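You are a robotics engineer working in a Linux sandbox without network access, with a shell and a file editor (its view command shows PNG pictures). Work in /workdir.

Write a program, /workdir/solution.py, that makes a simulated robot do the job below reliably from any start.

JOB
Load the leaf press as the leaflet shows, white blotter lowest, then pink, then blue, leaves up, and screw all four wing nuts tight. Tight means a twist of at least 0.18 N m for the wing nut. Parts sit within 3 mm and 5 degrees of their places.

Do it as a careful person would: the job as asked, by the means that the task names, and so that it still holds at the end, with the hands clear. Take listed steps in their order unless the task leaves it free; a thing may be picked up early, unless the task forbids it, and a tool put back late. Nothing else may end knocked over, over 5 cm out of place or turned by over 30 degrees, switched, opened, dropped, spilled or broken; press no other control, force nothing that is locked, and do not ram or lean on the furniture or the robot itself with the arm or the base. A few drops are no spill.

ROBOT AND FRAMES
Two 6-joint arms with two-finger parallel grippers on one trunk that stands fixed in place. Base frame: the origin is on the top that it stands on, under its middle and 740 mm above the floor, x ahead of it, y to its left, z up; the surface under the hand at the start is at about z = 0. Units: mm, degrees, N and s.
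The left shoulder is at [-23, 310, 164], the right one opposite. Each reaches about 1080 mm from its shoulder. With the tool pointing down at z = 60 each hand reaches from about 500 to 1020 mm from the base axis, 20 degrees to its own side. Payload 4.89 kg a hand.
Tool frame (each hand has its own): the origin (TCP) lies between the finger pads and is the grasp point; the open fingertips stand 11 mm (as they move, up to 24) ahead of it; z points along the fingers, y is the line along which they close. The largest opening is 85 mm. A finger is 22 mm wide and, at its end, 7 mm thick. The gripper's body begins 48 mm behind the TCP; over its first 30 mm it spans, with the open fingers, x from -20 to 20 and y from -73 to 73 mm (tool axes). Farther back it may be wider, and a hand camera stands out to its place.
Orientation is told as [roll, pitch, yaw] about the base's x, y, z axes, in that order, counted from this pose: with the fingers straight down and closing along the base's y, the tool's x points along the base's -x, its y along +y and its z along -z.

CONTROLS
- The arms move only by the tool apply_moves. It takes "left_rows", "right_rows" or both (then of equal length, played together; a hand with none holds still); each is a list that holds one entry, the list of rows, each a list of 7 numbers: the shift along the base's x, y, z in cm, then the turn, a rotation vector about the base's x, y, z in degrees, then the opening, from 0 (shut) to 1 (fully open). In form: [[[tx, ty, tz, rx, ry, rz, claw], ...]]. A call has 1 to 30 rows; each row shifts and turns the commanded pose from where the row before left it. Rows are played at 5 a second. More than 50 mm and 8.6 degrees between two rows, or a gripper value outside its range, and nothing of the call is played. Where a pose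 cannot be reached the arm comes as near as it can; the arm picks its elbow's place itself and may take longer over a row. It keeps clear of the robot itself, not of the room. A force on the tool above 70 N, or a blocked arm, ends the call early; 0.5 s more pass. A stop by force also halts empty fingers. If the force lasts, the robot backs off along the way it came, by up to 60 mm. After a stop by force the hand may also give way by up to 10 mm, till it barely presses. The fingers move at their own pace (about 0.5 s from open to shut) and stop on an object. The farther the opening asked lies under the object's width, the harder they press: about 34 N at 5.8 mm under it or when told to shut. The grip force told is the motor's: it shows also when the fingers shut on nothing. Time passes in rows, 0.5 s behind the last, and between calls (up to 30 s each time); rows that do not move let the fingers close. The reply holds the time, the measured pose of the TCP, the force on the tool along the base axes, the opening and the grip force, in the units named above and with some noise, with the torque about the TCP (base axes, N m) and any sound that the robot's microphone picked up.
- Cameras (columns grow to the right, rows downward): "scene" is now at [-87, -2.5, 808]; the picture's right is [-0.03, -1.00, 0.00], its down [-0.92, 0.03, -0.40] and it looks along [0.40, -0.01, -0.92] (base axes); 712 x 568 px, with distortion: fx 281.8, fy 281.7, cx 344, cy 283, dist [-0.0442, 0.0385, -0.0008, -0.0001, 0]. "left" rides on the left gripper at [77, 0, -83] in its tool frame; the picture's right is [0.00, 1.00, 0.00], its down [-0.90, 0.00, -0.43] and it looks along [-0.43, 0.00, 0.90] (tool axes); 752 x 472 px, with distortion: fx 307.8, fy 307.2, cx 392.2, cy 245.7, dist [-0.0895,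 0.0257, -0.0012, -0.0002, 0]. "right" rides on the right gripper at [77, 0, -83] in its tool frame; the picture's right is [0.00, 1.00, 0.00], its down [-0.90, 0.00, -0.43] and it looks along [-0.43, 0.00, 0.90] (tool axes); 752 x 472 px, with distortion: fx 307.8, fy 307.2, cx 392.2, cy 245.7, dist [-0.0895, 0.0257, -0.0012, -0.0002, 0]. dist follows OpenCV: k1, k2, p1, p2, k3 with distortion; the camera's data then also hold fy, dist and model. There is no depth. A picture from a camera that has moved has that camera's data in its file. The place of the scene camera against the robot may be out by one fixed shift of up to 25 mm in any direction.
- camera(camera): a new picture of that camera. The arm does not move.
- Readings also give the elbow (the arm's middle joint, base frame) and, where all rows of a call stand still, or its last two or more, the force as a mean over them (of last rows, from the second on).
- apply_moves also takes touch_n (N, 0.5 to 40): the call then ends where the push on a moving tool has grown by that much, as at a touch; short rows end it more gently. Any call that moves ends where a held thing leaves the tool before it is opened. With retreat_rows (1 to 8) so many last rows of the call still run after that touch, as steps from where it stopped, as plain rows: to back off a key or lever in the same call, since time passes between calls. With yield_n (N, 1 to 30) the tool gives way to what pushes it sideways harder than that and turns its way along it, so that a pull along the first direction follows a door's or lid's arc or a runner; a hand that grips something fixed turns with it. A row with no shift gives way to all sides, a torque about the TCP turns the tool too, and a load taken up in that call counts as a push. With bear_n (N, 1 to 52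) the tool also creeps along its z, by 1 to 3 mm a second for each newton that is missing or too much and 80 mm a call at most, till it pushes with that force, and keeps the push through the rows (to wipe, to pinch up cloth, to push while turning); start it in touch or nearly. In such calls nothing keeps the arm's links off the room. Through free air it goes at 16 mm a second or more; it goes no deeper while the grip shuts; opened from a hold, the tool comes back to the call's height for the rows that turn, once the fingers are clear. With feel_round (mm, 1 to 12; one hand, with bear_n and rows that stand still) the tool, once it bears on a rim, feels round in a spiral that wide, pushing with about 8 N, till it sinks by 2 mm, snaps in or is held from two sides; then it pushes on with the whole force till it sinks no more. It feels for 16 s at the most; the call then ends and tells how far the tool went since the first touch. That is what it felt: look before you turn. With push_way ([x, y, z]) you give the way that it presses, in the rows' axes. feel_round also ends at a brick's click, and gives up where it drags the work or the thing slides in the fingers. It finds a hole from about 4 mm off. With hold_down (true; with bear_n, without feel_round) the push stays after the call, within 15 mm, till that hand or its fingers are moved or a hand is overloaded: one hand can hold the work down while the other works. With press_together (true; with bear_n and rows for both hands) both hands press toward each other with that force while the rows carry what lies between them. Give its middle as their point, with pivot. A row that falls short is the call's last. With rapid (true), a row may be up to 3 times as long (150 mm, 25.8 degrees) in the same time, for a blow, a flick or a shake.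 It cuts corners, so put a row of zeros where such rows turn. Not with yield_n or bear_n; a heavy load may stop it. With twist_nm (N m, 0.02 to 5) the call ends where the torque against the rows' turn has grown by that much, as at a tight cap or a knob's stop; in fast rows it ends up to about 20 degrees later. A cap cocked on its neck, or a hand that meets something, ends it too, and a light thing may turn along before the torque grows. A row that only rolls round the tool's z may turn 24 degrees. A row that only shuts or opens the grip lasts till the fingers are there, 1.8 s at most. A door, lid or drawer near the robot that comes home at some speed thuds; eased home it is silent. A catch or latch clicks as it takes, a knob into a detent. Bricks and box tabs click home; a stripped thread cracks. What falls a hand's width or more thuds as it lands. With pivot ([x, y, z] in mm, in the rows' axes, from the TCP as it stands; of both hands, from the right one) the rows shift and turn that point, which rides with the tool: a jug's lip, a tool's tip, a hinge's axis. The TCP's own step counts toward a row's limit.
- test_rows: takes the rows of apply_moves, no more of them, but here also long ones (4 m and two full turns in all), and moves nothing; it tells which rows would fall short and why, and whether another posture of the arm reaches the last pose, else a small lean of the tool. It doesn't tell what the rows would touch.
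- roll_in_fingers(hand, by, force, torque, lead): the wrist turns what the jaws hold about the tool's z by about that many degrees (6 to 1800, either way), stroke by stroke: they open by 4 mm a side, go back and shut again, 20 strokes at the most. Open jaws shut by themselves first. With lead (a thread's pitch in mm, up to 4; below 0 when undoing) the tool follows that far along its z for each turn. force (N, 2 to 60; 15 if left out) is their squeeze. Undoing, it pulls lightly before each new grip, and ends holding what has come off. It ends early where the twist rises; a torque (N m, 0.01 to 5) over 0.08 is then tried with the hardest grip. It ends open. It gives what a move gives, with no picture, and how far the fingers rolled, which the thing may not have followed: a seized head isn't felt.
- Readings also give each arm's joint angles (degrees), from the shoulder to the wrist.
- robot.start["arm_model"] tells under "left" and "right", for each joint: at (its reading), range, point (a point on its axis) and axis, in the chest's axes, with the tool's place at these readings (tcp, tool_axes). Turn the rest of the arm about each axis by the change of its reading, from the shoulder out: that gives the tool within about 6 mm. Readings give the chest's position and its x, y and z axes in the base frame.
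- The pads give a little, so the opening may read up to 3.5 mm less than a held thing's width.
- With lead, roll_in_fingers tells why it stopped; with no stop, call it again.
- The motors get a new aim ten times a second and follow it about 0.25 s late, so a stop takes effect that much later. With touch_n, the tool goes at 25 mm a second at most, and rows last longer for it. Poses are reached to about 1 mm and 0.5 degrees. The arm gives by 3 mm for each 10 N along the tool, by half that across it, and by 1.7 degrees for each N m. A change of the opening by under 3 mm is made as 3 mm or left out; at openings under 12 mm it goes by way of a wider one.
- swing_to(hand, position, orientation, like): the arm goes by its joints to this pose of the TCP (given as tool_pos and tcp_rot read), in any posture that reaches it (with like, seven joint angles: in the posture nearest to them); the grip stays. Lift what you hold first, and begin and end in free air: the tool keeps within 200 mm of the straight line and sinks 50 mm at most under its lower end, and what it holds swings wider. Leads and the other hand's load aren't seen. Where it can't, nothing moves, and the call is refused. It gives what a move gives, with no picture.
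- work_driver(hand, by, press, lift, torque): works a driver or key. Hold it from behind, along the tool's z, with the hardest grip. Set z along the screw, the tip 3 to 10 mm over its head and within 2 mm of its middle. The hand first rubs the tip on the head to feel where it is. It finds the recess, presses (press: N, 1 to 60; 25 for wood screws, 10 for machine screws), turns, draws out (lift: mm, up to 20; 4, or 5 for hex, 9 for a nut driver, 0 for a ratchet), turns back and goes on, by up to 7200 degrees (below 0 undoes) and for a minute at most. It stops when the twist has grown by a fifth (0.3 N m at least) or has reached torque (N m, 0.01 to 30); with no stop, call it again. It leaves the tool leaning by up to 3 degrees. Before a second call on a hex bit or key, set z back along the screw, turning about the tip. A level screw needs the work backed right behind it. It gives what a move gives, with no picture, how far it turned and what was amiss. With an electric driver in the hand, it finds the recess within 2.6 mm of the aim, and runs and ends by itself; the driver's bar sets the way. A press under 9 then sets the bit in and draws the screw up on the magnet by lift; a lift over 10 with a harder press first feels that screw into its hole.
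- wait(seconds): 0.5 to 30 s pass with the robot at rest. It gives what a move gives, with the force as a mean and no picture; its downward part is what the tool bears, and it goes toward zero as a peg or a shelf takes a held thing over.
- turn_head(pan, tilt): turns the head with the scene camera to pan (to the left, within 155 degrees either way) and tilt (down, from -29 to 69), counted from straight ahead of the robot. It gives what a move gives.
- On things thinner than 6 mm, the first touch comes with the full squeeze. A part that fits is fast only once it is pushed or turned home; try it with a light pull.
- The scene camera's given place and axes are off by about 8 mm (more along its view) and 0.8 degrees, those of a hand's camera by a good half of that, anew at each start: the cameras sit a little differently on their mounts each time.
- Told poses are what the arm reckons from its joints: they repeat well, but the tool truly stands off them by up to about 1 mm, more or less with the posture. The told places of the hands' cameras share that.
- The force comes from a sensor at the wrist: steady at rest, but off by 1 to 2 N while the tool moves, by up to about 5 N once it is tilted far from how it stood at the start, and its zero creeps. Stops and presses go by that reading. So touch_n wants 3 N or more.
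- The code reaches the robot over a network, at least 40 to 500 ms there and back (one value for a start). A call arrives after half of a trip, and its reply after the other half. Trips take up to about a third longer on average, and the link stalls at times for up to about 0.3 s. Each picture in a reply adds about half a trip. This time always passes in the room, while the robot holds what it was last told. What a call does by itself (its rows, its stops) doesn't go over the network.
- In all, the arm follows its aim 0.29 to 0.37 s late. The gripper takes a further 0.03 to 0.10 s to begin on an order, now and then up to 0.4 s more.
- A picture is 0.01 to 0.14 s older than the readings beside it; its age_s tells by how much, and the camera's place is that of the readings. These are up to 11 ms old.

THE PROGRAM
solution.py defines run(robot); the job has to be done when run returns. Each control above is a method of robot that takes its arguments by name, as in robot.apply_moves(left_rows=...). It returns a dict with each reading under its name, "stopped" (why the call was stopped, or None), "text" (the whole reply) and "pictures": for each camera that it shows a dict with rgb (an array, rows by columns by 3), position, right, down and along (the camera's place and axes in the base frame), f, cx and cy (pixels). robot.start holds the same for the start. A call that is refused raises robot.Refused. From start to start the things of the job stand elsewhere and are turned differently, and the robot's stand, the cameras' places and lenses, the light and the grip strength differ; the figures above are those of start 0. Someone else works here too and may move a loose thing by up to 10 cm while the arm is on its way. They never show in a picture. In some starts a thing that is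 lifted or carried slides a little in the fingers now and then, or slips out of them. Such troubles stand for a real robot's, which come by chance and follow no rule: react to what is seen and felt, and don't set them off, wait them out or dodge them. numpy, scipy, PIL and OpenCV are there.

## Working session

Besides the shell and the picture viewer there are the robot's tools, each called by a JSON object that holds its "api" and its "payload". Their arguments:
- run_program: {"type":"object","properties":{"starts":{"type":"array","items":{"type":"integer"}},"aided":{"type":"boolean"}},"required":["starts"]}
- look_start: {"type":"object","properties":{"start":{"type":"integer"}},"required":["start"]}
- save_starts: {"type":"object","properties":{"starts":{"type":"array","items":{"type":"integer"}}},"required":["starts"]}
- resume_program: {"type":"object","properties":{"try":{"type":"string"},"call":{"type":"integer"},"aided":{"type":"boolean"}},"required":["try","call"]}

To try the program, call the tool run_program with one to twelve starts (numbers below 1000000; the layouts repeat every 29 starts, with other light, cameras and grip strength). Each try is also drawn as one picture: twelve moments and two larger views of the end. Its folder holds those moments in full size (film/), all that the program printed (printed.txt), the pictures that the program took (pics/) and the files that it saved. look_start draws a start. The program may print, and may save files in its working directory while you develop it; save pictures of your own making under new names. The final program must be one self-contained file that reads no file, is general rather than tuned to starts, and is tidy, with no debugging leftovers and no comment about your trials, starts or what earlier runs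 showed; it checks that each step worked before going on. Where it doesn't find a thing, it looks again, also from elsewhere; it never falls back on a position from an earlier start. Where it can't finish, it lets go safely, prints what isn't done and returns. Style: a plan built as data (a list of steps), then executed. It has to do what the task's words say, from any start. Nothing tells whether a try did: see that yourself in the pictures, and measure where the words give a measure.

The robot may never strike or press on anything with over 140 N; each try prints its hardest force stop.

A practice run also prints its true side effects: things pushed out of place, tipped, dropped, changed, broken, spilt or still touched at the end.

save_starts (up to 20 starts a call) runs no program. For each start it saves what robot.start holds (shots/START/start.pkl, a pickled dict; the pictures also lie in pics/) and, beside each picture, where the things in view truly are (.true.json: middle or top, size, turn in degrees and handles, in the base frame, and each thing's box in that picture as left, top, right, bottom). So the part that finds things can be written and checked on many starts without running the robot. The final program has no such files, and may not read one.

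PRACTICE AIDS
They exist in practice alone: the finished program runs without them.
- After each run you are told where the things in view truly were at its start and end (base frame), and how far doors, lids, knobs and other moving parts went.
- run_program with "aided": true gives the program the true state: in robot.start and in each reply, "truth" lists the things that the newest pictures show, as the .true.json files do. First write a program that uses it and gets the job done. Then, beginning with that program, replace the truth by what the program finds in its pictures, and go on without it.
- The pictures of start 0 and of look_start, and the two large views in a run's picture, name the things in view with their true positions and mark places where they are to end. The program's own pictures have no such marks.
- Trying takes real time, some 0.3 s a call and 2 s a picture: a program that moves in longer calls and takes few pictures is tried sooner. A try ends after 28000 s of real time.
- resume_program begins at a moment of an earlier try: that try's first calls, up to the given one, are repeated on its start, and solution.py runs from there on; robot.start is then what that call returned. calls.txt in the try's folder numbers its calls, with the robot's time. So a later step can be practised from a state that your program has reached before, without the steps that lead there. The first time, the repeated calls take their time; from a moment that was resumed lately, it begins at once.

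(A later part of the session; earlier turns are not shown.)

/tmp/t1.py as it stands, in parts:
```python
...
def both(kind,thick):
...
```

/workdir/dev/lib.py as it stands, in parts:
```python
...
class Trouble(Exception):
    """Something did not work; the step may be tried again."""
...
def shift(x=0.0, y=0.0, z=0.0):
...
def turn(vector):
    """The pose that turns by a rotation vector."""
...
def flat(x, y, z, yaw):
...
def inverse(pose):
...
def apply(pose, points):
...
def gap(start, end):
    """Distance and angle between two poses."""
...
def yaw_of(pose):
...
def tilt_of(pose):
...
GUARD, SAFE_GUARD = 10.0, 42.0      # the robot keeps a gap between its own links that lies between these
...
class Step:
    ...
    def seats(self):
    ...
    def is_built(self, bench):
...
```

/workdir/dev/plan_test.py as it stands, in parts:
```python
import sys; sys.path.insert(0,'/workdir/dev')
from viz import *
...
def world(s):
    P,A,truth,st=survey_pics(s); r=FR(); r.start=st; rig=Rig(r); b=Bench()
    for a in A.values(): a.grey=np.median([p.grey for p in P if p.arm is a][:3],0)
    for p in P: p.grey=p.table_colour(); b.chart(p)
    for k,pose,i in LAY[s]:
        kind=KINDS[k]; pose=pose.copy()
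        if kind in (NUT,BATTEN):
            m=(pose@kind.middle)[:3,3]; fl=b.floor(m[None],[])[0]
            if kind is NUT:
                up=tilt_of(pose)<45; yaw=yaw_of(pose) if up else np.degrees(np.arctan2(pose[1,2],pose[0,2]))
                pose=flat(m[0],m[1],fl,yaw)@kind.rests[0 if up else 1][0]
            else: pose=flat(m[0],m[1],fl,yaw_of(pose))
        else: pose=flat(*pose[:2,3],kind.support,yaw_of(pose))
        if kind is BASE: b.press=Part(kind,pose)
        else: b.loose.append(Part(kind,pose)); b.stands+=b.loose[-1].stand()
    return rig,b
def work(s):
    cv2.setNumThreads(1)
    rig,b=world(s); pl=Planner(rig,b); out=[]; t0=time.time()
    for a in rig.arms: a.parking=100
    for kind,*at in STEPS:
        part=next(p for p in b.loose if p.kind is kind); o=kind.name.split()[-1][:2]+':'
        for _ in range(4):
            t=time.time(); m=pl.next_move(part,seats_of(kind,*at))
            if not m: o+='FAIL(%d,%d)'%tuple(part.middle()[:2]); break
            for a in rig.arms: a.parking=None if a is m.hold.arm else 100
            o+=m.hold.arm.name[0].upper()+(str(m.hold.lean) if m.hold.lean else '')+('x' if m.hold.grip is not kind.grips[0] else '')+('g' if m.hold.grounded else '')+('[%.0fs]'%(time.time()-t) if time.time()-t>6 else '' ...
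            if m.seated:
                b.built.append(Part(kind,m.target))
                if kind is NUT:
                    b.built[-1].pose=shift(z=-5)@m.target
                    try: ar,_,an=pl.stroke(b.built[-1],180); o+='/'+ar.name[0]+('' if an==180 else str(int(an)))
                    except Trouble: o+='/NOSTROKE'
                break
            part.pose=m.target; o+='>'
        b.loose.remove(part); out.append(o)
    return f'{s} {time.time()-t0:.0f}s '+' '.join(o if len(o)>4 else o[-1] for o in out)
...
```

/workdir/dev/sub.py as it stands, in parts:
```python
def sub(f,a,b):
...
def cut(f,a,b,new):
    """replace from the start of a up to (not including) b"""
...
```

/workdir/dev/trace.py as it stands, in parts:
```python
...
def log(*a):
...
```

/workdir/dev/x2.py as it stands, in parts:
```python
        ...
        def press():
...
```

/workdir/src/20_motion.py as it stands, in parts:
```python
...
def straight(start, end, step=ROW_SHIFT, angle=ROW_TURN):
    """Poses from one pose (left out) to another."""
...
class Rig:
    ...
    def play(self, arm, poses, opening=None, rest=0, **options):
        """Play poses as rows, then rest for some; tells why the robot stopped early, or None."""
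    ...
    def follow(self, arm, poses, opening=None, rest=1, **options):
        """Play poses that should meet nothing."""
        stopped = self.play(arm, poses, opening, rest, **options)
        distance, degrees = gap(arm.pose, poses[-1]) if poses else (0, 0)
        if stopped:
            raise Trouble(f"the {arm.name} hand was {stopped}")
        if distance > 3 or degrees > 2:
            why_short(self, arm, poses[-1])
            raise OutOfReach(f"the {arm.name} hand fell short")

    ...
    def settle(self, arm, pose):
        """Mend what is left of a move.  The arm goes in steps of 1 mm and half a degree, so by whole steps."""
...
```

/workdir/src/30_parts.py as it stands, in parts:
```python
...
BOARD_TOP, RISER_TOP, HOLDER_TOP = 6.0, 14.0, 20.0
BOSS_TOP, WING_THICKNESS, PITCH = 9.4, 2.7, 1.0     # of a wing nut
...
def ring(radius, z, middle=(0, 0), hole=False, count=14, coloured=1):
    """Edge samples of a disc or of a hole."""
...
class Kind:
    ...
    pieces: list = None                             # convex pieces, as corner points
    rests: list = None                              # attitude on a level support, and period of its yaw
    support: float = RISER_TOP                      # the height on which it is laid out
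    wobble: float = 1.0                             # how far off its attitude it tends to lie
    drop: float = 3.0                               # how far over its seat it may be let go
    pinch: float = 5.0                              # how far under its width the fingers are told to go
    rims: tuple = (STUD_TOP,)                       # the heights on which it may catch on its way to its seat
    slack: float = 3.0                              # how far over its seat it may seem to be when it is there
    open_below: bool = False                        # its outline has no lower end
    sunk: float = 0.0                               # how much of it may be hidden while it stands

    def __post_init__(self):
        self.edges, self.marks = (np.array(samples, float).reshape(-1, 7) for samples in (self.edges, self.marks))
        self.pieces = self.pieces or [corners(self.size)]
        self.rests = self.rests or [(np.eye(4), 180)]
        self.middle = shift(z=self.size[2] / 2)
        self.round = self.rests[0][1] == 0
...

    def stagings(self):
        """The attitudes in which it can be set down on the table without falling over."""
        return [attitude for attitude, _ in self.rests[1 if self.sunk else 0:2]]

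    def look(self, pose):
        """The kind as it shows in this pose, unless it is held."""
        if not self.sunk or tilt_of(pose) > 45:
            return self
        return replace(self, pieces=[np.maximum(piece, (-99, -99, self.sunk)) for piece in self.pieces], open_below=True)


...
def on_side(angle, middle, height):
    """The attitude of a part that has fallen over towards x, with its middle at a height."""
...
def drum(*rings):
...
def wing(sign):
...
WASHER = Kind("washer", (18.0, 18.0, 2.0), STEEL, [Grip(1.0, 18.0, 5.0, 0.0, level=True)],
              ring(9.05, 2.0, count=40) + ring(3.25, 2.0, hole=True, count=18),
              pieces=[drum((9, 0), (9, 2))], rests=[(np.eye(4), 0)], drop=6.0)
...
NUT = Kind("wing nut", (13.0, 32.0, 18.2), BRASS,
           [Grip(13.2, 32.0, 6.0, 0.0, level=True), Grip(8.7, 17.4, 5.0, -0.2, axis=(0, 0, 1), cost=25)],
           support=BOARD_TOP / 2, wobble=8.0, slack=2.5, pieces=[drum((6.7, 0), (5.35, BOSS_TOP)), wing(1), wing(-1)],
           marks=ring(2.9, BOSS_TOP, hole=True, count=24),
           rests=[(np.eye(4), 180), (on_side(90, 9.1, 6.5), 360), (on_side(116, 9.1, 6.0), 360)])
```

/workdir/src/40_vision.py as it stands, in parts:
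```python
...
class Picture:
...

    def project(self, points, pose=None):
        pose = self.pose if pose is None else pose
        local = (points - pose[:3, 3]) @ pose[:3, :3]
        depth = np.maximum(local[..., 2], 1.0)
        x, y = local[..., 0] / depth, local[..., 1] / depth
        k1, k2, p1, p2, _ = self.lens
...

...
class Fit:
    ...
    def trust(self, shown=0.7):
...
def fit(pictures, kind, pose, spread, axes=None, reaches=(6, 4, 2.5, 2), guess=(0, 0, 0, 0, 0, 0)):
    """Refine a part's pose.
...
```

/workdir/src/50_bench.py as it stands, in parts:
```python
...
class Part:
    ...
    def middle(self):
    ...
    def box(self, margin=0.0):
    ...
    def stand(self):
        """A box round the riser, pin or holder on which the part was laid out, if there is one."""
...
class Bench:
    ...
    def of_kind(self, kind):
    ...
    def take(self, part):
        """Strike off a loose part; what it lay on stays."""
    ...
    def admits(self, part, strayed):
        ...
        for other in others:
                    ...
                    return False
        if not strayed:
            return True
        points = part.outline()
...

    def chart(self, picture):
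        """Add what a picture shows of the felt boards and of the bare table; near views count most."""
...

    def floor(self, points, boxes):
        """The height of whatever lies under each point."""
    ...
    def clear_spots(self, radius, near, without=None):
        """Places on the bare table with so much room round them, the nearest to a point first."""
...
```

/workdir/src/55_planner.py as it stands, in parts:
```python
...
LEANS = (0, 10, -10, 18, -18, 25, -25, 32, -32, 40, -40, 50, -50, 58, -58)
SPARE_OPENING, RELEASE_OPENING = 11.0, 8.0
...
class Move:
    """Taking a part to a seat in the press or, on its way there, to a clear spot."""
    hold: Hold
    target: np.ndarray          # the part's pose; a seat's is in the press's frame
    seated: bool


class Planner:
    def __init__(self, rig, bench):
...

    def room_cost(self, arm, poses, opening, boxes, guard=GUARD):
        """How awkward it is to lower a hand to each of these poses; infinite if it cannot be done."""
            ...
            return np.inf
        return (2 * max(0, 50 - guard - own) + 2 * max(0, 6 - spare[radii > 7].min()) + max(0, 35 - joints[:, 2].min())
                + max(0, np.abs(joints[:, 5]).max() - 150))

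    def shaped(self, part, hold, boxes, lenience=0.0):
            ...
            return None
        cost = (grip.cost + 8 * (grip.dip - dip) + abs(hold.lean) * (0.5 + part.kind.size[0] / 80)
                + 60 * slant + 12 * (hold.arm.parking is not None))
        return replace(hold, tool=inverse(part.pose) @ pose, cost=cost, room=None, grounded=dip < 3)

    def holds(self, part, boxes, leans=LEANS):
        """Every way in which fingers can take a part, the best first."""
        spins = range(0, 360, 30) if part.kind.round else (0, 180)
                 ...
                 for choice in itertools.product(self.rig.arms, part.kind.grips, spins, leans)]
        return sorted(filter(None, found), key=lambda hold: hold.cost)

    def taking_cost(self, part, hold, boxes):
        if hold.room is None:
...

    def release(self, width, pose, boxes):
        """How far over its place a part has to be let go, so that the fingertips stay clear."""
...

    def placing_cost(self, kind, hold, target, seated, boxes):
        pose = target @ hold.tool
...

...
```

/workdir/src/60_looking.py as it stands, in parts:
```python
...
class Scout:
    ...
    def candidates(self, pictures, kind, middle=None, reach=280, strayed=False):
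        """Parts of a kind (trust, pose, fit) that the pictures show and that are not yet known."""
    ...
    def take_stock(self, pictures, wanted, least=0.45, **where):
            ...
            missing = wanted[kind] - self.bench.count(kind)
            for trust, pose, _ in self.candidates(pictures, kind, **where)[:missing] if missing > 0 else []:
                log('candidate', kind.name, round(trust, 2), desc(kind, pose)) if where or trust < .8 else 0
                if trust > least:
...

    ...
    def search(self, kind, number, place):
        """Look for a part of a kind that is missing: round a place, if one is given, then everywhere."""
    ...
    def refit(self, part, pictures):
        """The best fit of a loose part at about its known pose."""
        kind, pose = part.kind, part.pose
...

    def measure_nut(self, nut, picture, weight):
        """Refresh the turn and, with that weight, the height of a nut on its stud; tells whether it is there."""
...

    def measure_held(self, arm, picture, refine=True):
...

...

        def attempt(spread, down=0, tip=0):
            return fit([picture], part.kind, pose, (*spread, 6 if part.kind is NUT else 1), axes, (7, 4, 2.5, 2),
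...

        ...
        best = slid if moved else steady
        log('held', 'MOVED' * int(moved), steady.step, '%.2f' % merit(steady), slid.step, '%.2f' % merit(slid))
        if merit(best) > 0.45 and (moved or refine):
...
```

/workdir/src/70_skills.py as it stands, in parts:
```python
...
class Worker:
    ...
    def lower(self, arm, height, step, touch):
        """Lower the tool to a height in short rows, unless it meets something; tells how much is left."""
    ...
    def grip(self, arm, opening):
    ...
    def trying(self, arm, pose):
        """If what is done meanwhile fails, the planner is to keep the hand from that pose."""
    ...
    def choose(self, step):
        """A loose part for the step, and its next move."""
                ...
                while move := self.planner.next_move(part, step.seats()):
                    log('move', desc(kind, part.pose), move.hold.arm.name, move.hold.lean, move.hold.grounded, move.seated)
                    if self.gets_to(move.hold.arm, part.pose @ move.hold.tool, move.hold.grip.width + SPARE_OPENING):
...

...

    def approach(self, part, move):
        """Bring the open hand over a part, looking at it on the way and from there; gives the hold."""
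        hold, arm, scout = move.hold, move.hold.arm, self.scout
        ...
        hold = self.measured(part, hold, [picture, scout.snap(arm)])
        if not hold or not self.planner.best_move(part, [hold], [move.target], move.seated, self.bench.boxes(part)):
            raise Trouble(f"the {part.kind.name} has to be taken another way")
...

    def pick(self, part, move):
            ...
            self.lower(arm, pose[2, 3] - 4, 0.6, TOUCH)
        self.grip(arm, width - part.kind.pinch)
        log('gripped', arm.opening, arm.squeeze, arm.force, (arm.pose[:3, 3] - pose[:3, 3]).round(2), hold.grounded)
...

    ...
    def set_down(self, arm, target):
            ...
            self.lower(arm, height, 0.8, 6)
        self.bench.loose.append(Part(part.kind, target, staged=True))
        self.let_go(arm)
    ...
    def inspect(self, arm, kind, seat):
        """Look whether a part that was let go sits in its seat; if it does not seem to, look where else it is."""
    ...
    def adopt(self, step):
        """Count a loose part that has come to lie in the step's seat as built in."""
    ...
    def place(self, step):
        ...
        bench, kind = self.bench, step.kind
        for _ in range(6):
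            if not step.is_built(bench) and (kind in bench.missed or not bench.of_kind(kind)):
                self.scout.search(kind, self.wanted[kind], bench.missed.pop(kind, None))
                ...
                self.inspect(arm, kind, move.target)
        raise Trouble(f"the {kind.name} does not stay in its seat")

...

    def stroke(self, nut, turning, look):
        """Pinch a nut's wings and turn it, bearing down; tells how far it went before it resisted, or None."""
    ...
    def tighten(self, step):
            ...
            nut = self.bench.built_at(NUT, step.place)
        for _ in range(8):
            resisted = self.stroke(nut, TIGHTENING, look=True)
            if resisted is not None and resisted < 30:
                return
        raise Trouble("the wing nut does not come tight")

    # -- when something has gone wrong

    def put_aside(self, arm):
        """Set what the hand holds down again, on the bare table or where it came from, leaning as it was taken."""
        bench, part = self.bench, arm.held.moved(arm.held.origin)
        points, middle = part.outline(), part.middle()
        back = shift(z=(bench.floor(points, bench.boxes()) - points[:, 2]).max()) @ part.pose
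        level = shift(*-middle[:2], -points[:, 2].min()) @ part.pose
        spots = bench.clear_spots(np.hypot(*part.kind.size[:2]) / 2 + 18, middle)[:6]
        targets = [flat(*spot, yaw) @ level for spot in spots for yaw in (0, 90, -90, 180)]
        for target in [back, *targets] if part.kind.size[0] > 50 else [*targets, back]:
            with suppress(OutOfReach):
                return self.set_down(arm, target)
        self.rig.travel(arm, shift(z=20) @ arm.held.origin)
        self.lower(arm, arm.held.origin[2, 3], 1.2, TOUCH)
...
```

```bash
cd /workdir
cat > /tmp/e.py <<'E'
from sub import *
sub('30_parts.py','on_side(116, 9.1, 6.0)','on_side(119, 9.1, 5.9)')
cut('30_parts.py','''    def stagings(self):''','''    def look(self''','''    def stagings(self, pose):
        """The attitudes in which it can be set down, from this pose.  Let go half raised, a nut rocks upright."""
        attitudes = [attitude for attitude, _ in self.rests[1 if self.sunk else 0:2]]
        tip = np.clip(tilt_of(pose) - 76, 0, self.rocks)
        edge = np.sign(-pose[2, 0]) * self.size[0] / 2
        return [attitudes[0] @ shift(x=edge) @ turn(Y * np.sign(edge) * tip) @ shift(x=-edge), *attitudes[1:]]

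    def settled(self, pose):
        """How it comes to lie when it is let go in this pose."""
        if tilt_of(pose) > 45:
            return pose
        return flat(*pose[:2, 3], apply(pose, self.points())[:, 2].min(), yaw_of(pose))

    def variants(self, pose):
        """Poses that are easily taken for this one: a nut on its side may have rolled on one wing or tipped on both."""
        if not self.rocks or tilt_of(pose) < 45:
            return [pose]
        heading = flat(*(pose @ self.middle)[:3, 3], np.degrees(np.arctan2(pose[1, 2], pose[0, 2])))
        return [pose] + [heading @ turn(Y * tip) @ turn(Z * roll) @ inverse(self.middle)
                         for tip, roll in ((90, 0), (90, 18), (90, -18), (119, 0))]

''')
sub('30_parts.py','''    open_below: bool''','''    rocks: float = 0.0                              # the tilt from which it rocks upright by itself
    open_below: bool''')
sub('30_parts.py','wobble=8.0, slack=2.5, pieces=[drum((6.7, 0), (5.35, BOSS_TOP)), wing(1), wing(-1)],\n           marks=ring(2.9, BOSS_TOP, hole=True, count=24),','wobble=8.0, slack=2.5, rocks=28.0, marks=ring(2.9, BOSS_TOP, hole=True, count=24),\n           pieces=[drum((6.7, 0), (5.35, BOSS_TOP)), wing(1), wing(-1)],')
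sub('40_vision.py','''    def project(self''','''    def raised(self, pose, height):
        """A pose moved along its line of sight till it is that much higher."""
        ray = self.pose[:3, 3] - pose[:3, 3]
        return shift(*ray * height / ray[2]) @ pose

    def project(self''')
cut('50_bench.py','''        if not strayed:
            return True''','''    def chart(''','''        return not strayed or -11 < self.hover(part) < 11

    def hover(self, part):
        """How far a part seems to be over the floor or the stand that it is most likely to rest on."""
        points, support = apply(part.pose, part.kind.points()), part.kind.support
        lowest = points[:, 2].min()
        below = [box for box in self.boxes() if box[0][2, 3] < lowest]
        return min([(points[:, 2] - self.floor(points, below)).min()] + [lowest - support] * (support > BOARD_TOP), key=abs)

''')
sub('60_looking.py','''            for trust, pose, _ in self.candidates(pictures, kind, **where)[:missing] if missing > 0 else []:
''','''            for trust, pose, result in self.candidates(pictures, kind, **where)[:missing] if missing > 0 else []:
                hover = self.bench.hover(Part(kind, pose))
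                pose = result.sightings[0].picture.raised(pose, -hover * (abs(hover) < 8))
''')
cut('60_looking.py','''        """The best fit of a loose part at about''','''    def measure_nut''','''        """The best fit of a loose part at about its known pose; if the pictures allow it, at rest on its support."""
        kind, first = part.kind, pictures[0]

        def attempt(pose, doubt):
            spread = 3, 3, doubt, kind.wobble, kind.wobble, 4
            return fit(pictures, kind.look(pose), pose, spread, reaches=(10, 6, 4, 2.5, 2))
        heights, leeway = ((0,), 8) if len(pictures) == 1 else ((0, 5, -5), 2.5)
        free = max((attempt(first.raised(pose, height), 3) for pose in kind.variants(part.pose) for height in heights),
                   key=Fit.trust)
        hover = self.bench.hover(Part(kind, free.pose))
        resting = attempt(first.raised(free.pose, -hover), 0.3)
        log('  refit', 'free %.2f hover %.1f rest %.2f' % (free.trust(), hover, resting.trust()))
        return resting if abs(hover) < leeway and resting.trust() > free.trust() - 0.12 else free

''')
cut('60_looking.py','''        def attempt(spread, down=0''','''        log('held',''','''        def attempt(spread, slide=0, tip=0):
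            guess = [*axes[:3, :3].T @ picture.tool[:3, 2] * slide, 0, tip, 0]
            return fit([picture], part.kind, pose, (*spread, 6 if part.kind is NUT else 1), axes, (7, 4, 2.5, 2), guess)

        def merit(result):
            return result.quality * min(1, result.shown / 0.25) - 0.004 * np.abs(result.step[:5]).sum()
        sway = 0.2 if part.kind is WASHER else 1.5
        lean = abs(axes[:3, 0] @ picture.tool[:3, 2])
        steady = attempt((1.5, 1, 0.4, 0.4, sway))
        slid = max((attempt((0.7 + 8 * lean, 1, 8, 0.4, sway), slide) for slide in (0, 5, -5, 10)), key=merit)
        moved = (np.linalg.norm(slid.step[:3]) > 2 and merit(slid) > merit(steady) + (0.1 if abs(steady.step[0]) < 1.6 else -0.1))
        best = slid if moved else steady
        if merit(best) < 0.6:
            turned = max((attempt((3, 1, 5, 0.4, 20), *guess) for guess in itertools.product(
                (0, 4, -3), (4, -4, 9, -9, 16, -16, 25, -25))), key=merit)
            best, moved = (turned, True) if merit(turned) > merit(best) + 0.25 else (best, moved)
''')
sub('60_looking.py',"slid.step, '%.2f' % merit(slid))","slid.step, '%.2f' % merit(slid), *([best.step, merit(best)] if best is not slid and best is not steady else []))")
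# planner
sub('55_planner.py','''    target: np.ndarray          # the part's pose; a seat's is in the press's frame
    seated: bool
''','''    target: np.ndarray          # the part's pose; a seat's is in the press's frame
    stops: int                  # how often it is yet to be set down on the table, this time included
''')
sub('55_planner.py','''        return (2 * max(0, 50 - guard - own) + 2 * max(0, 6 - spare[radii > 7].min()) + max(0, 35 - joints[:, 2].min())
                + max(0, np.abs(joints[:, 5]).max() - 150))''','''        return (2 * max(0, 50 - guard - own) + 0.4 * max(0, 10 - spare[radii > 7].min()) ** 2
                + max(0, 35 - joints[:, 2].min()) + max(0, np.abs(joints[:, 5]).max() - 150))''')
sub('55_planner.py','''abs(hold.lean) * (0.5 + part.kind.size[0] / 80)
''','''leaning_cost(pose) + abs(hold.lean) * part.kind.size[0] / 80
''')
sub('55_planner.py','''class Planner:''','''def leaning_cost(pose):
    lean = 180 - tilt_of(pose)
    return np.inf if lean > 63 else 0.4 * lean + lean ** 2 / 100


class Planner:''')
cut('55_planner.py','''    def placing_cost(''','''    def stroke(''','''    def placing_cost(self, kind, hold, target, stops, boxes):
        pose = target @ hold.tool
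        drop = self.release(hold.grip.width, pose, boxes)
        if drop > (3.5 if stops else kind.drop) or kind is NUT and not stops and tilt_of(pose) < 164:
            return np.inf
        opening = hold.grip.width + RELEASE_OPENING
        return 3 * drop + self.room_cost(hold.arm, [shift(z=drop) @ pose], opening, boxes, SAFE_GUARD)

    def best_move(self, part, holds, targets, stops, boxes):
        """The cheapest pair of a hold and a target; the targets differ only in their yaw."""
        best, least = None, np.inf
        frame = np.eye(4) if stops else self.bench.press.pose
        costs = [hold.cost + leaning_cost(targets[0] @ hold.tool) for hold in holds]
        for fixed, hold in sorted(zip(costs, holds), key=lambda entry: entry[0]):
            for target in targets:
                if fixed >= least - 5 or fixed + self.room_to_take(part, hold, boxes) >= least - 5:
                    break
                cost = fixed + hold.room + self.placing_cost(part.kind, hold, frame @ target, stops, boxes)
                if cost < least:
                    best, least = Move(hold, target, stops), cost
        return best

    def next_move(self, part, seats, most=2, holds=None, boxes=None):
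        """The move to one of the seats or else the first move of a way there, with at most so many stops."""
        kind = part.kind
        boxes = boxes or self.bench.boxes(part)
        holds = holds or self.holds(part, boxes, LEANS[:1] if kind is NUT and not most else LEANS)
        move = self.best_move(part, holds, seats, 0, boxes)
        if move or not most:
            return move
        near = (part.middle() + self.bench.press.middle()) / 2
        spots = self.bench.clear_spots(np.hypot(*kind.size[:2]) / 2 + 22, near, part)[:6]
        for stops in range(1, most + 1):
            for attitude, spot in itertools.product(kind.stagings(part.pose)[:stops], spots):
                targets = [flat(*spot, yaw) @ attitude for yaw in range(0, 360, 30)]
                for _ in range(3):
                    move = self.best_move(part, holds, targets, stops, boxes)
                    if not move:
                        break
                    if self.next_move(Part(kind, kind.settled(move.target)), seats, stops - 1, boxes=boxes):
                        return move
                    targets = [target for target in targets if gap(target, move.target)[1] > 45]
        return None

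''')
cut('55_planner.py','''    def taking_cost(''','''    def release(''','''    def room_to_take(self, part, hold, boxes):
        if hold.room is None:
            hold.room = self.room_cost(hold.arm, [part.pose @ hold.tool], hold.grip.width + SPARE_OPENING, boxes)
        return hold.room

''')
sub('55_planner.py','''        """Every way in which fingers can take a part, the best first."""''','''        """Every way in which fingers can take a part."""''')
sub('55_planner.py','''        return sorted(filter(None, found), key=lambda hold: hold.cost)''','''        return list(filter(None, found))''')
# skills
sub('70_skills.py','move.hold.grounded, move.seated)','move.hold.grounded, move.stops, "x" * (move.hold.grip is not kind.grips[0]))')
sub('70_skills.py','''    def approach(self, part, move):
        """Bring the open hand over a part, looking at it on the way and from there; gives the hold."""''','''    def approach(self, part, move, seats):
        """Bring the open hand over a part, looking at it on the way and from there; gives the move as it then is."""''')
cut('70_skills.py','''        if not hold or not self.planner.best_move''','''        self.grip(arm, width - part.kind.pinch)''','''        return hold and self.planner.next_move(part, seats, move.stops, [hold])

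    def pick(self, part, hold):
        arm, width, pose = hold.arm, hold.grip.width, part.pose @ hold.tool
        self.rig.settle(arm, shift(z=arm.pose[2, 3] - pose[2, 3]) @ pose)
        if self.lower(arm, pose[2, 3] + 2 * hold.grounded, 4, 5) > 2:
            raise Trouble(f"the fingers met something beside the {part.kind.name}")
        if hold.grounded:
            self.rig.play(arm, straight(arm.pose, shift(z=pose[2, 3] - 1.7 - arm.pose[2, 3]) @ arm.pose, 1), touch_n=20)
''')
sub('70_skills.py','self.bench.loose.append(Part(part.kind, target, staged=True))','self.bench.loose.append(Part(part.kind, part.kind.settled(target), staged=True))')
cut('70_skills.py','''        for _ in range(6):
            if not step.is_built''','''        raise Trouble(f"the {kind.name} does not stay''','''        for _ in range(8):
            if not step.is_built(bench) and (kind in bench.missed or not bench.of_kind(kind)):
                self.scout.search(kind, self.wanted[kind], bench.missed.pop(kind, None))
            if not step.is_built(bench):
                self.adopt(step)
            if step.is_built(bench):
                return
            part, move = self.choose(step)
            arm = move.hold.arm
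            with self.trying(arm, part.pose @ move.hold.tool):
                move = self.approach(part, move, step.seats())
                if not move:
                    log('reconsider')
                    continue
                self.pick(part, move.hold)
            with self.trying(arm, (np.eye(4) if move.stops else bench.press.pose) @ move.target @ move.hold.tool):
                (self.set_down if move.stops else self.insert)(arm, move.target)
            if not move.stops:
                self.inspect(arm, kind, move.target)
''')
sub('20_motion.py','''        distance, degrees = gap(arm.pose, poses[-1]) if poses else (0, 0)
        if stopped:
            raise Trouble(f"the {arm.name} hand was {stopped}")
''','''        if not stopped and poses and rest and 3 < gap(arm.pose, poses[-1])[0] < 12:    # it was still pressing at first
            stopped = self.play(arm, straight(arm.pose, poses[-1]), rest=1)
        if stopped:
            raise Trouble(f"the {arm.name} hand was {stopped}")
        distance, degrees = gap(arm.pose, poses[-1]) if poses else (0, 0)
''')
sub('20_motion.py','if not stopped and poses and rest and 3 <','if not stopped and poses and 3 <')
sub('/workdir/dev/plan_test.py','if m.seated:','if not m.stops:')
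sub('/workdir/dev/plan_test.py','part.pose=m.target;','part.pose=kind.settled(m.target);')
sub('/workdir/dev/plan_test.py','; b.stands+=b.loose[-1].stand()','')
sub('/workdir/dev/plan_test.py','b.loose.remove(part)','b.take(part)')
sub('/workdir/dev/plan_test.py','kind.rests[0 if up else 1][0]','kind.rests[0 if up else int(os.environ.get("REST",1))][0]')
sub('/workdir/dev/plan_test.py','import sys;','import os,sys;')
E
dev/py /tmp/e.py; dev/build.sh dev/trace.py dev/r1.py; grep -n "seated\|taking_cost" src/*.py; time dev/py dev/plan_test.py 0 2 4 5 | cut -c1-260;  time REST=2 dev/py dev/plan_test.py 0 2 4 5 | cut -c1-260
```

```text
0 10s L L L L L L L R R R L L R wa:R-10 R nu:L-32>L/l nu:L-32>L/l nu:R32>L/l nu:R-10/r
2 10s L L L L L L L R R ba:R-10 ba:Lg L R R R nu:R32>R/l nu:R-32>R/l nu:R32>R/l nu:R32>R/r
4 8s st:L-10 st:L10 bl:L25 R bl:L-18 R bl:L-18 R pl:L18 L L wa:L-25 wa:L-18 wa:L10 wa:L10 nu:L-32>L-10/r nu:L-32>L/l nu:L50>L/l nu:R40>R/r
5 10s L L L L L L L R R ba:L18 ba:L40g L R R R nu:R40>L/l nu:L-32>L/l nu:L-18>L/l nu:L-18>L/l
0 8s L L L L L L L R R R L L R wa:R-10 R nu:L-40>L/l nu:L-32>L/l nu:R50>L/l nu:R-10/r
2 10s L L L L L L L R R ba:R-10 ba:Lg L R R R nu:R50>R/l nu:R-40>R/l nu:R50>R/l nu:L-40>L/l
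4 8s st:L-10 st:L10 bl:L25 R bl:L-18 R bl:L-18 R pl:L18 L L wa:L-25 wa:L-18 wa:L10 wa:L10 nu:R50>R/r120 nu:R50>R/r nu:R58>R-10/r nu:R50>R-10/r
5 12s L L L L L L L R R ba:L18 ba:L40g L R R R nu:R50>L/l nu:L-40>L/l nu:L-10>L32>L/l nu:L-32>L/l
real	0m23.685s
user	0m41.994s
sys	0m1.229s

real	0m24.069s
user	0m41.440s
sys	0m0.860s
```

```bash
cd /workdir && wc -l src/* solution.py && cat dev/lg.sh && cat dev/r1.py && cat dev/build.sh
```

```text
   107 src/00_head.py
   198 src/10_arm.py
   226 src/20_motion.py
   189 src/30_parts.py
   357 src/40_vision.py
   148 src/50_bench.py
   171 src/55_planner.py
   254 src/60_looking.py
   428 src/70_skills.py
    54 src/80_plan.py
  2198 solution.py
  4330 total
#!/bin/bash
# lg.sh RUN [max lines] [width]: notable log lines
cd /workdir; for d in runs/$1*; do echo "== $d"; grep -v " seen \| held \[\| press \[\| lined\| placed\|saved\|STEP\| move \|gripped\| felt \| touch\| sunk -\| sunk 0\| sunk 1\.\|found {}\| eye \| stroke 1[78]./180\| nut [0-9]\|torque grew\|rows that" $d/log.txt | cut -c1-${3:-170} | head -${2:-60}; grep "saved s" $d/log.txt | tail -1; done
WANTED=Counter(step.kind for step in PLAN if step.kind and step.skill is not Worker.tighten)
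ATTEMPTS=8
def steps(w,first=0,last=99):
    try:
        for i,step in list(enumerate(PLAN))[first:last]:
            log('STEP',i,step)
            if not w.persist(step): print('GAVE UP',i,step); break
            w.rig.play(w.rig.arms[0],[]); save(w,f's{i+1}')
        else: print('ALL DONE')
        w.persist(Worker.recover); w.persist(Worker.withdraw); save(w,'end')
    except Exception: crashed(w)
    log('real',{k:round(v) for k,v in Tap.real.items()},round(time.time()-Tap.t0))
def run(robot):
    w=Worker(Tap(robot),WANTED); Tap.rig=w.rig; steps(w)
#!/bin/bash
cd /workdir; cat src/*.py "$@" > solution.py; cat src/*.py > dev/lib.py; python3 -m py_compile solution.py
```

{"api": "run_program", "payload": {"starts": [31,34]}}

```text
start 31: the program ran to its end; ended at 2261 s after 1430 calls; force stops 0; side effects: none; picture: runs/043_start31/film.png
truly, at the start (base frame, mm): leaf press base middle [327.0, -71.0, 34.0], turned -55.0 degrees; end stop middle [308.0, 151.0, 29.0], turned -90.0 degrees; end stop middle [264.0, 127.0, 29.0], turned -90.0 degrees; ivy blotter middle [426.0, 149.0, 16.0], turned 0.0 degrees; drying card middle [427.0, -439.0, 16.0], turned -1.0 degrees; fern blotter middle [425.0, 325.0, 16.0], turned 0.0 degrees; drying card middle [428.0, -263.0, 16.0], turned -1.0 degrees; willow blotter middle [426.0, 237.0, 16.0], turned 0.0 degrees; drying card middle [427.0, -351.0, 16.0], turned -1.0 degrees; pressing plate middle [283.0, 279.0, 19.0], turned -90.0 degrees; wide washer middle [215.0, 341.0, 15.0], turned -90.0 degrees; wide washer middle [215.0, 291.0, 15.0], turned -90.0 degrees; wide washer middle [216.0, 241.0, 15.0], turned -90.0 degrees; wide washer middle [216.0, 191.0, 15.0], turned -90.0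 degrees; wing nut middle [303.0, -255.0, 13.0], turned 133.0 degrees; wing nut middle [300.0, -320.0, 13.0], turned 32.0 degrees
truly, at the end (base frame, mm): leaf press base middle [334.0, -74.0, 34.0], turned -55.0 degrees; end stop middle [383.0, -143.0, 25.0], turned 37.0 degrees; end stop middle [283.0, -3.0, 25.0], turned 36.0 degrees; ivy blotter middle [333.0, -74.0, 15.0], turned -55.0 degrees; drying card middle [334.0, -73.0, 33.0], turned 126.0 degrees; fern blotter middle [333.0, -74.0, 22.0], turned -55.0 degrees; drying card middle [333.0, -73.0, 19.0], turned -55.0 degrees; willow blotter middle [334.0, -74.0, 29.0], turned -55.0 degrees; drying card middle [334.0, -74.0, 26.0], turned -54.0 degrees; pressing plate middle [334.0, -74.0, 39.0], turned -55.0 degrees; clamp batten middle [304.0, -34.0, 49.0], turned -145.0 degrees; clamp batten middle [363.0, -113.0, 49.0], turned 35.0 degrees; wide washer middle [336.0, -134.0, 56.0], turned -114.0 degrees; wide washer middle [331.0, -14.0, 56.0], turned 164.0 degrees; wide washer middle [389.0, -95.0, 56.0], turned -93.0 degrees; wide washer middle [278.0, -52.0, 56.0], turned 27.0 degrees
ALL DONE

start 34: the program ran to its end; ended at 535 s after 341 calls; force stops 0; side effects: none; picture: runs/043_start34/film.png
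truly, at the start (base frame, mm): leaf press base middle [246.0, -87.0, 34.0], turned -62.0 degrees; end stop middle [310.0, 136.0, 29.0], turned -88.0 degrees; end stop middle [267.0, 110.0, 29.0], turned -88.0 degrees; ivy blotter middle [428.0, 139.0, 16.0], turned 2.0 degrees; drying card middle [425.0, -467.0, 16.0], turned -2.0 degrees; fern blotter middle [420.0, 315.0, 16.0], turned 2.0 degrees; drying card middle [431.0, -291.0, 16.0], turned -2.0 degrees; willow blotter middle [424.0, 227.0, 16.0], turned 2.0 degrees; drying card middle [428.0, -379.0, 16.0], turned -2.0 degrees; pressing plate middle [280.0, 263.0, 19.0], turned -88.0 degrees; clamp batten middle [276.0, -490.0, 12.0], turned 78.0 degrees; wide washer middle [210.0, 323.0, 15.0], turned -88.0 degrees; wide washer middle [212.0, 273.0, 15.0], turned -88.0 degrees; wide washer middle [214.0, 223.0, 15.0], turned -88.0 degrees; wide washer middle [216.0, 173.0, 15.0], turned -88.0 degrees; wing nut middle [292.0, -253.0, 13.0], turned 107.0 degrees
truly, at the end (base frame, mm): leaf press base middle [246.0, -87.0, 34.0], turned -62.0 degrees; end stop middle [287.0, -163.0, 25.0], turned 65.0 degrees; end stop middle [205.0, -12.0, 25.0], turned 33.0 degrees; ivy blotter middle [247.0, -88.0, 16.0], turned -62.0 degrees; drying card middle [171.0, -130.0, 2.0], turned 119.0 degrees; willow blotter middle [247.0, -88.0, 29.0], turned -62.0 degrees; drying card middle [246.0, -88.0, 26.0], turned -61.0 degrees; pressing plate middle [280.0, 263.0, 19.0], turned -88.0 degrees; clamp batten middle [191.0, -490.0, 10.0], turned -105.0 degrees; clamp batten middle [276.0, -490.0, 12.0], turned 78.0 degrees; wide washer middle [210.0, 323.0, 15.0], turned -88.0 degrees; wide washer middle [212.0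, 273.0, 15.0], turned -88.0 degrees; wide washer middle [214.0, 223.0, 15.0], turned -88.0 degrees; wide washer middle [216.0, 173.0, 15.0], turned -88.0 degrees; wing nut middle [292.0, -251.0, 12.0], turned 107.0 degrees; wing nut middle [250.0, -296.0, 12.0], turned -174.0 degrees
GAVE UP 10 place: drying card at (0.0, 0.0), 31 mm up
```

```bash
cd /workdir && sed -i 's/ eye \\|/ eye \\|  refit\\|/' dev/lg.sh && dev/lg.sh 043 70 190
```

```text
== runs/043_start31
94 p23 refit free 0.93 hover -0.3 rest 0.93
97 p24 refit free 0.87 hover 0.5 rest 0.87
123 p28 refit free 1.00 hover -0.4 rest 1.00
126 p29 refit free 1.00 hover -0.2 rest 1.00
138 p31 sunk 9.4 drop 0.0
159 p35 refit free 1.00 hover 1.0 rest 1.00
162 p36 refit free 1.00 hover -0.4 rest 1.00
188 p42 refit free 1.00 hover 0.3 rest 1.00
191 p43 refit free 1.00 hover -0.2 rest 1.00
218 p49 refit free 1.00 hover 0.6 rest 1.00
221 p50 refit free 1.00 hover -0.5 rest 1.00
247 p56 refit free 1.00 hover 0.6 rest 1.00
250 p57 refit free 1.00 hover 0.1 rest 1.00
275 p63 refit free 1.00 hover 1.0 rest 1.00
278 p64 refit free 1.00 hover -0.1 rest 1.00
306 p70 refit free 1.00 hover -0.3 rest 1.00
309 p71 refit free 1.00 hover -0.4 rest 1.00
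337 p77 refit free 0.99 hover 0.4 rest 0.99
340 p78 refit free 0.93 hover -2.5 rest 0.73
372 p83 vetoed
378 p83 vetoed
382 p83 vetoed
386 p83 vetoed
391 p84 refit free 0.90 hover -3.9 rest 0.83
394 p85 refit free 0.94 hover -0.3 rest 0.93
403 p86 held MOVED [2.2 -0.2 -0.3 0.1 0. 0.4] 0.92 [2.6 -0.2 -0.5 0.1 -0. 0.4] 0.94
409 p87 sunk 23.1 drop 0.0
429 p92 refit free 0.99 hover -1.0 rest 0.99
432 p93 refit free 0.98 hover 0.1 rest 0.98
439 p94 held MOVED [1.7 0.1 -0.1 -0.1 0.3 0.1] 0.92 [2. 0.1 -0.5 -0.1 0.1 0.1] 0.93
456 p98 refit free 1.00 hover -1.5 rest 1.00
459 p99 refit free 1.00 hover 0.1 rest 1.00
488 p104 refit free 1.00 hover -1.4 rest 1.00
491 p105 refit free 0.91 hover -1.0 rest 0.83
518 p110 refit free 1.00 hover -0.5 rest 1.00
521 p111 refit free 1.00 hover -1.6 rest 1.00
545 p116 refit free 1.00 hover 0.6 rest 1.00
550 p117 refit free 1.00 hover -0.5 rest 1.00
573 p122 refit free 0.97 hover -0.1 rest 0.95
576 p123 refit free 0.82 hover -0.1 rest 0.78
576 p123 reconsider
580 p124 refit free 0.98 hover -2.3 rest 1.00
583 p125 refit free 0.89 hover -0.4 rest 0.84
588 p125 TROUBLE the fingers did not close on the wing nut
596 p126 refit free 0.93 hover -7.2 rest 0.80
599 p127 refit free 0.74 hover 0.6 rest 0.74
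599 p127 reconsider
604 p128 refit free 0.61 hover -0.7 rest 0.60
607 p129 refit free 0.65 hover -0.0 rest 0.64
627 p131 refit free 0.92 hover 2.1 rest 0.92
630 p132 refit free 0.92 hover -0.1 rest 0.91
751 p140 stroke 43/180 tip 70.1 3.2 [0.4 -0.8 0.8] -0.17 True 
760 p141 refit free 0.68 hover 1.0 rest 0.65
763 p142 refit free 0.55 hover -2.4 rest 0.40
768 p142 TROUBLE the fingers did not close on the wing nut
774 p143 refit free 0.30 hover -2.1 rest 0.51
774 p143 TROUBLE the wing nut is not where it was
781 p145 refit free 0.73 hover -0.7 rest 0.70
784 p146 refit free 0.70 hover -0.6 rest 0.71
784 p146 reconsider
789 p147 refit free 0.80 hover -2.6 rest 0.84
792 p148 refit free 0.83 hover -0.7 rest 0.83
800 p148 stopped: stopped in row 20 (right hand): the held thing left the tool; the commanded pose is now the measured one 25.7 0.1
800 p148 TROUBLE the wing nut slipped out of the right hand
810 p150 refit free 0.88 hover -2.6 rest 0.78
813 p151 refit free 0.80 hover 0.0 rest 0.79
830 p153 refit free 0.95 hover 1.6 rest 0.96
833 p154 refit free 0.95 hover -0.2 rest 0.95
955 p162 stroke 20/180 tip 69.4 3.2 [0.9 -0.9 0.7] -0.1 True 
961 p163 refit free 0.87 hover -1.0 rest 0.82
1426 p210 2251s saved s26
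== runs/043_start34
87 p22 candidate clamp batten 0.8 [191. -490.2 9.5] yaw 74.7 tilt 8.4
93 p23 refit free 0.91 hover -2.1 rest 0.91
96 p24 refit free 0.84 hover 0.2 rest 0.76
119 p28 refit free 1.00 hover -2.3 rest 1.00
122 p29 refit free 0.79 hover -0.4 rest 0.82
136 p31 sunk 9.6 drop 0.0
157 p35 refit free 1.00 hover 0.9 rest 1.00
160 p36 refit free 1.00 hover -0.1 rest 1.00
187 p42 refit free 1.00 hover -0.4 rest 1.00
190 p43 refit free 1.00 hover -0.3 rest 1.00
218 p49 refit free 1.00 hover 0.6 rest 1.00
221 p50 refit free 0.99 hover -0.6 rest 0.98
249 p56 refit free 1.00 hover -0.1 rest 0.99
252 p57 refit free 0.97 hover -0.2 rest 0.97
261 p59 held MOVED [-0.1 -0.9 -0.6 0. -1.1 -0.5] 0.69 [-0.1 0.2 -3.5 -0. 0.3 -0.] 0.97
278 p63 refit free 1.00 hover 0.6 rest 1.00
281 p64 refit free 0.96 hover -0.3 rest 0.96
310 p70 refit free 1.00 hover -0.0 rest 1.00
313 p71 refit free 1.00 hover -0.3 rest 1.00
318 p71 stopped: stopped in row 22 (right hand): the held thing left the tool; the commanded pose is now the measured one 55.0 0.1
318 p71 TROUBLE the drying card slipped out of the right hand
321 p72 candidate drying card 1.0 [171.1 -130.1 2.2] yaw 118.5 tilt 0.2
321 p72 TROUBLE no drying card was found that a hand can take
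324 p73 candidate drying card 1.0 [171.3 -130.2 2.2] yaw 118.6 tilt 0.2
324 p73 TROUBLE no drying card was found that a hand can take
327 p74 candidate drying card 1.0 [171.2 -129.8 2.2] yaw 118.6 tilt 0.2
327 p74 TROUBLE no drying card was found that a hand can take
330 p75 candidate drying card 1.0 [171.2 -129.8 2.1] yaw 118.5 tilt 0.1
330 p75 TROUBLE no drying card was found that a hand can take
333 p76 candidate drying card 1.0 [171.3 -129.8 2.1] yaw 118.5 tilt 0.1
333 p76 TROUBLE no drying card was found that a hand can take
336 p77 candidate drying card 1.0 [171.2 -129.8 2.1] yaw 118.5 tilt 0.1
336 p77 TROUBLE no drying card was found that a hand can take
339 p78 candidate drying card 1.0 [171.3 -129.8 2.2] yaw 118.5 tilt 0.1
339 p78 TROUBLE no drying card was found that a hand can take
341 p78 real {'test_rows': 13, 'apply_moves': 157, 'camera': 58} 295
303 p69 475s saved s10
```

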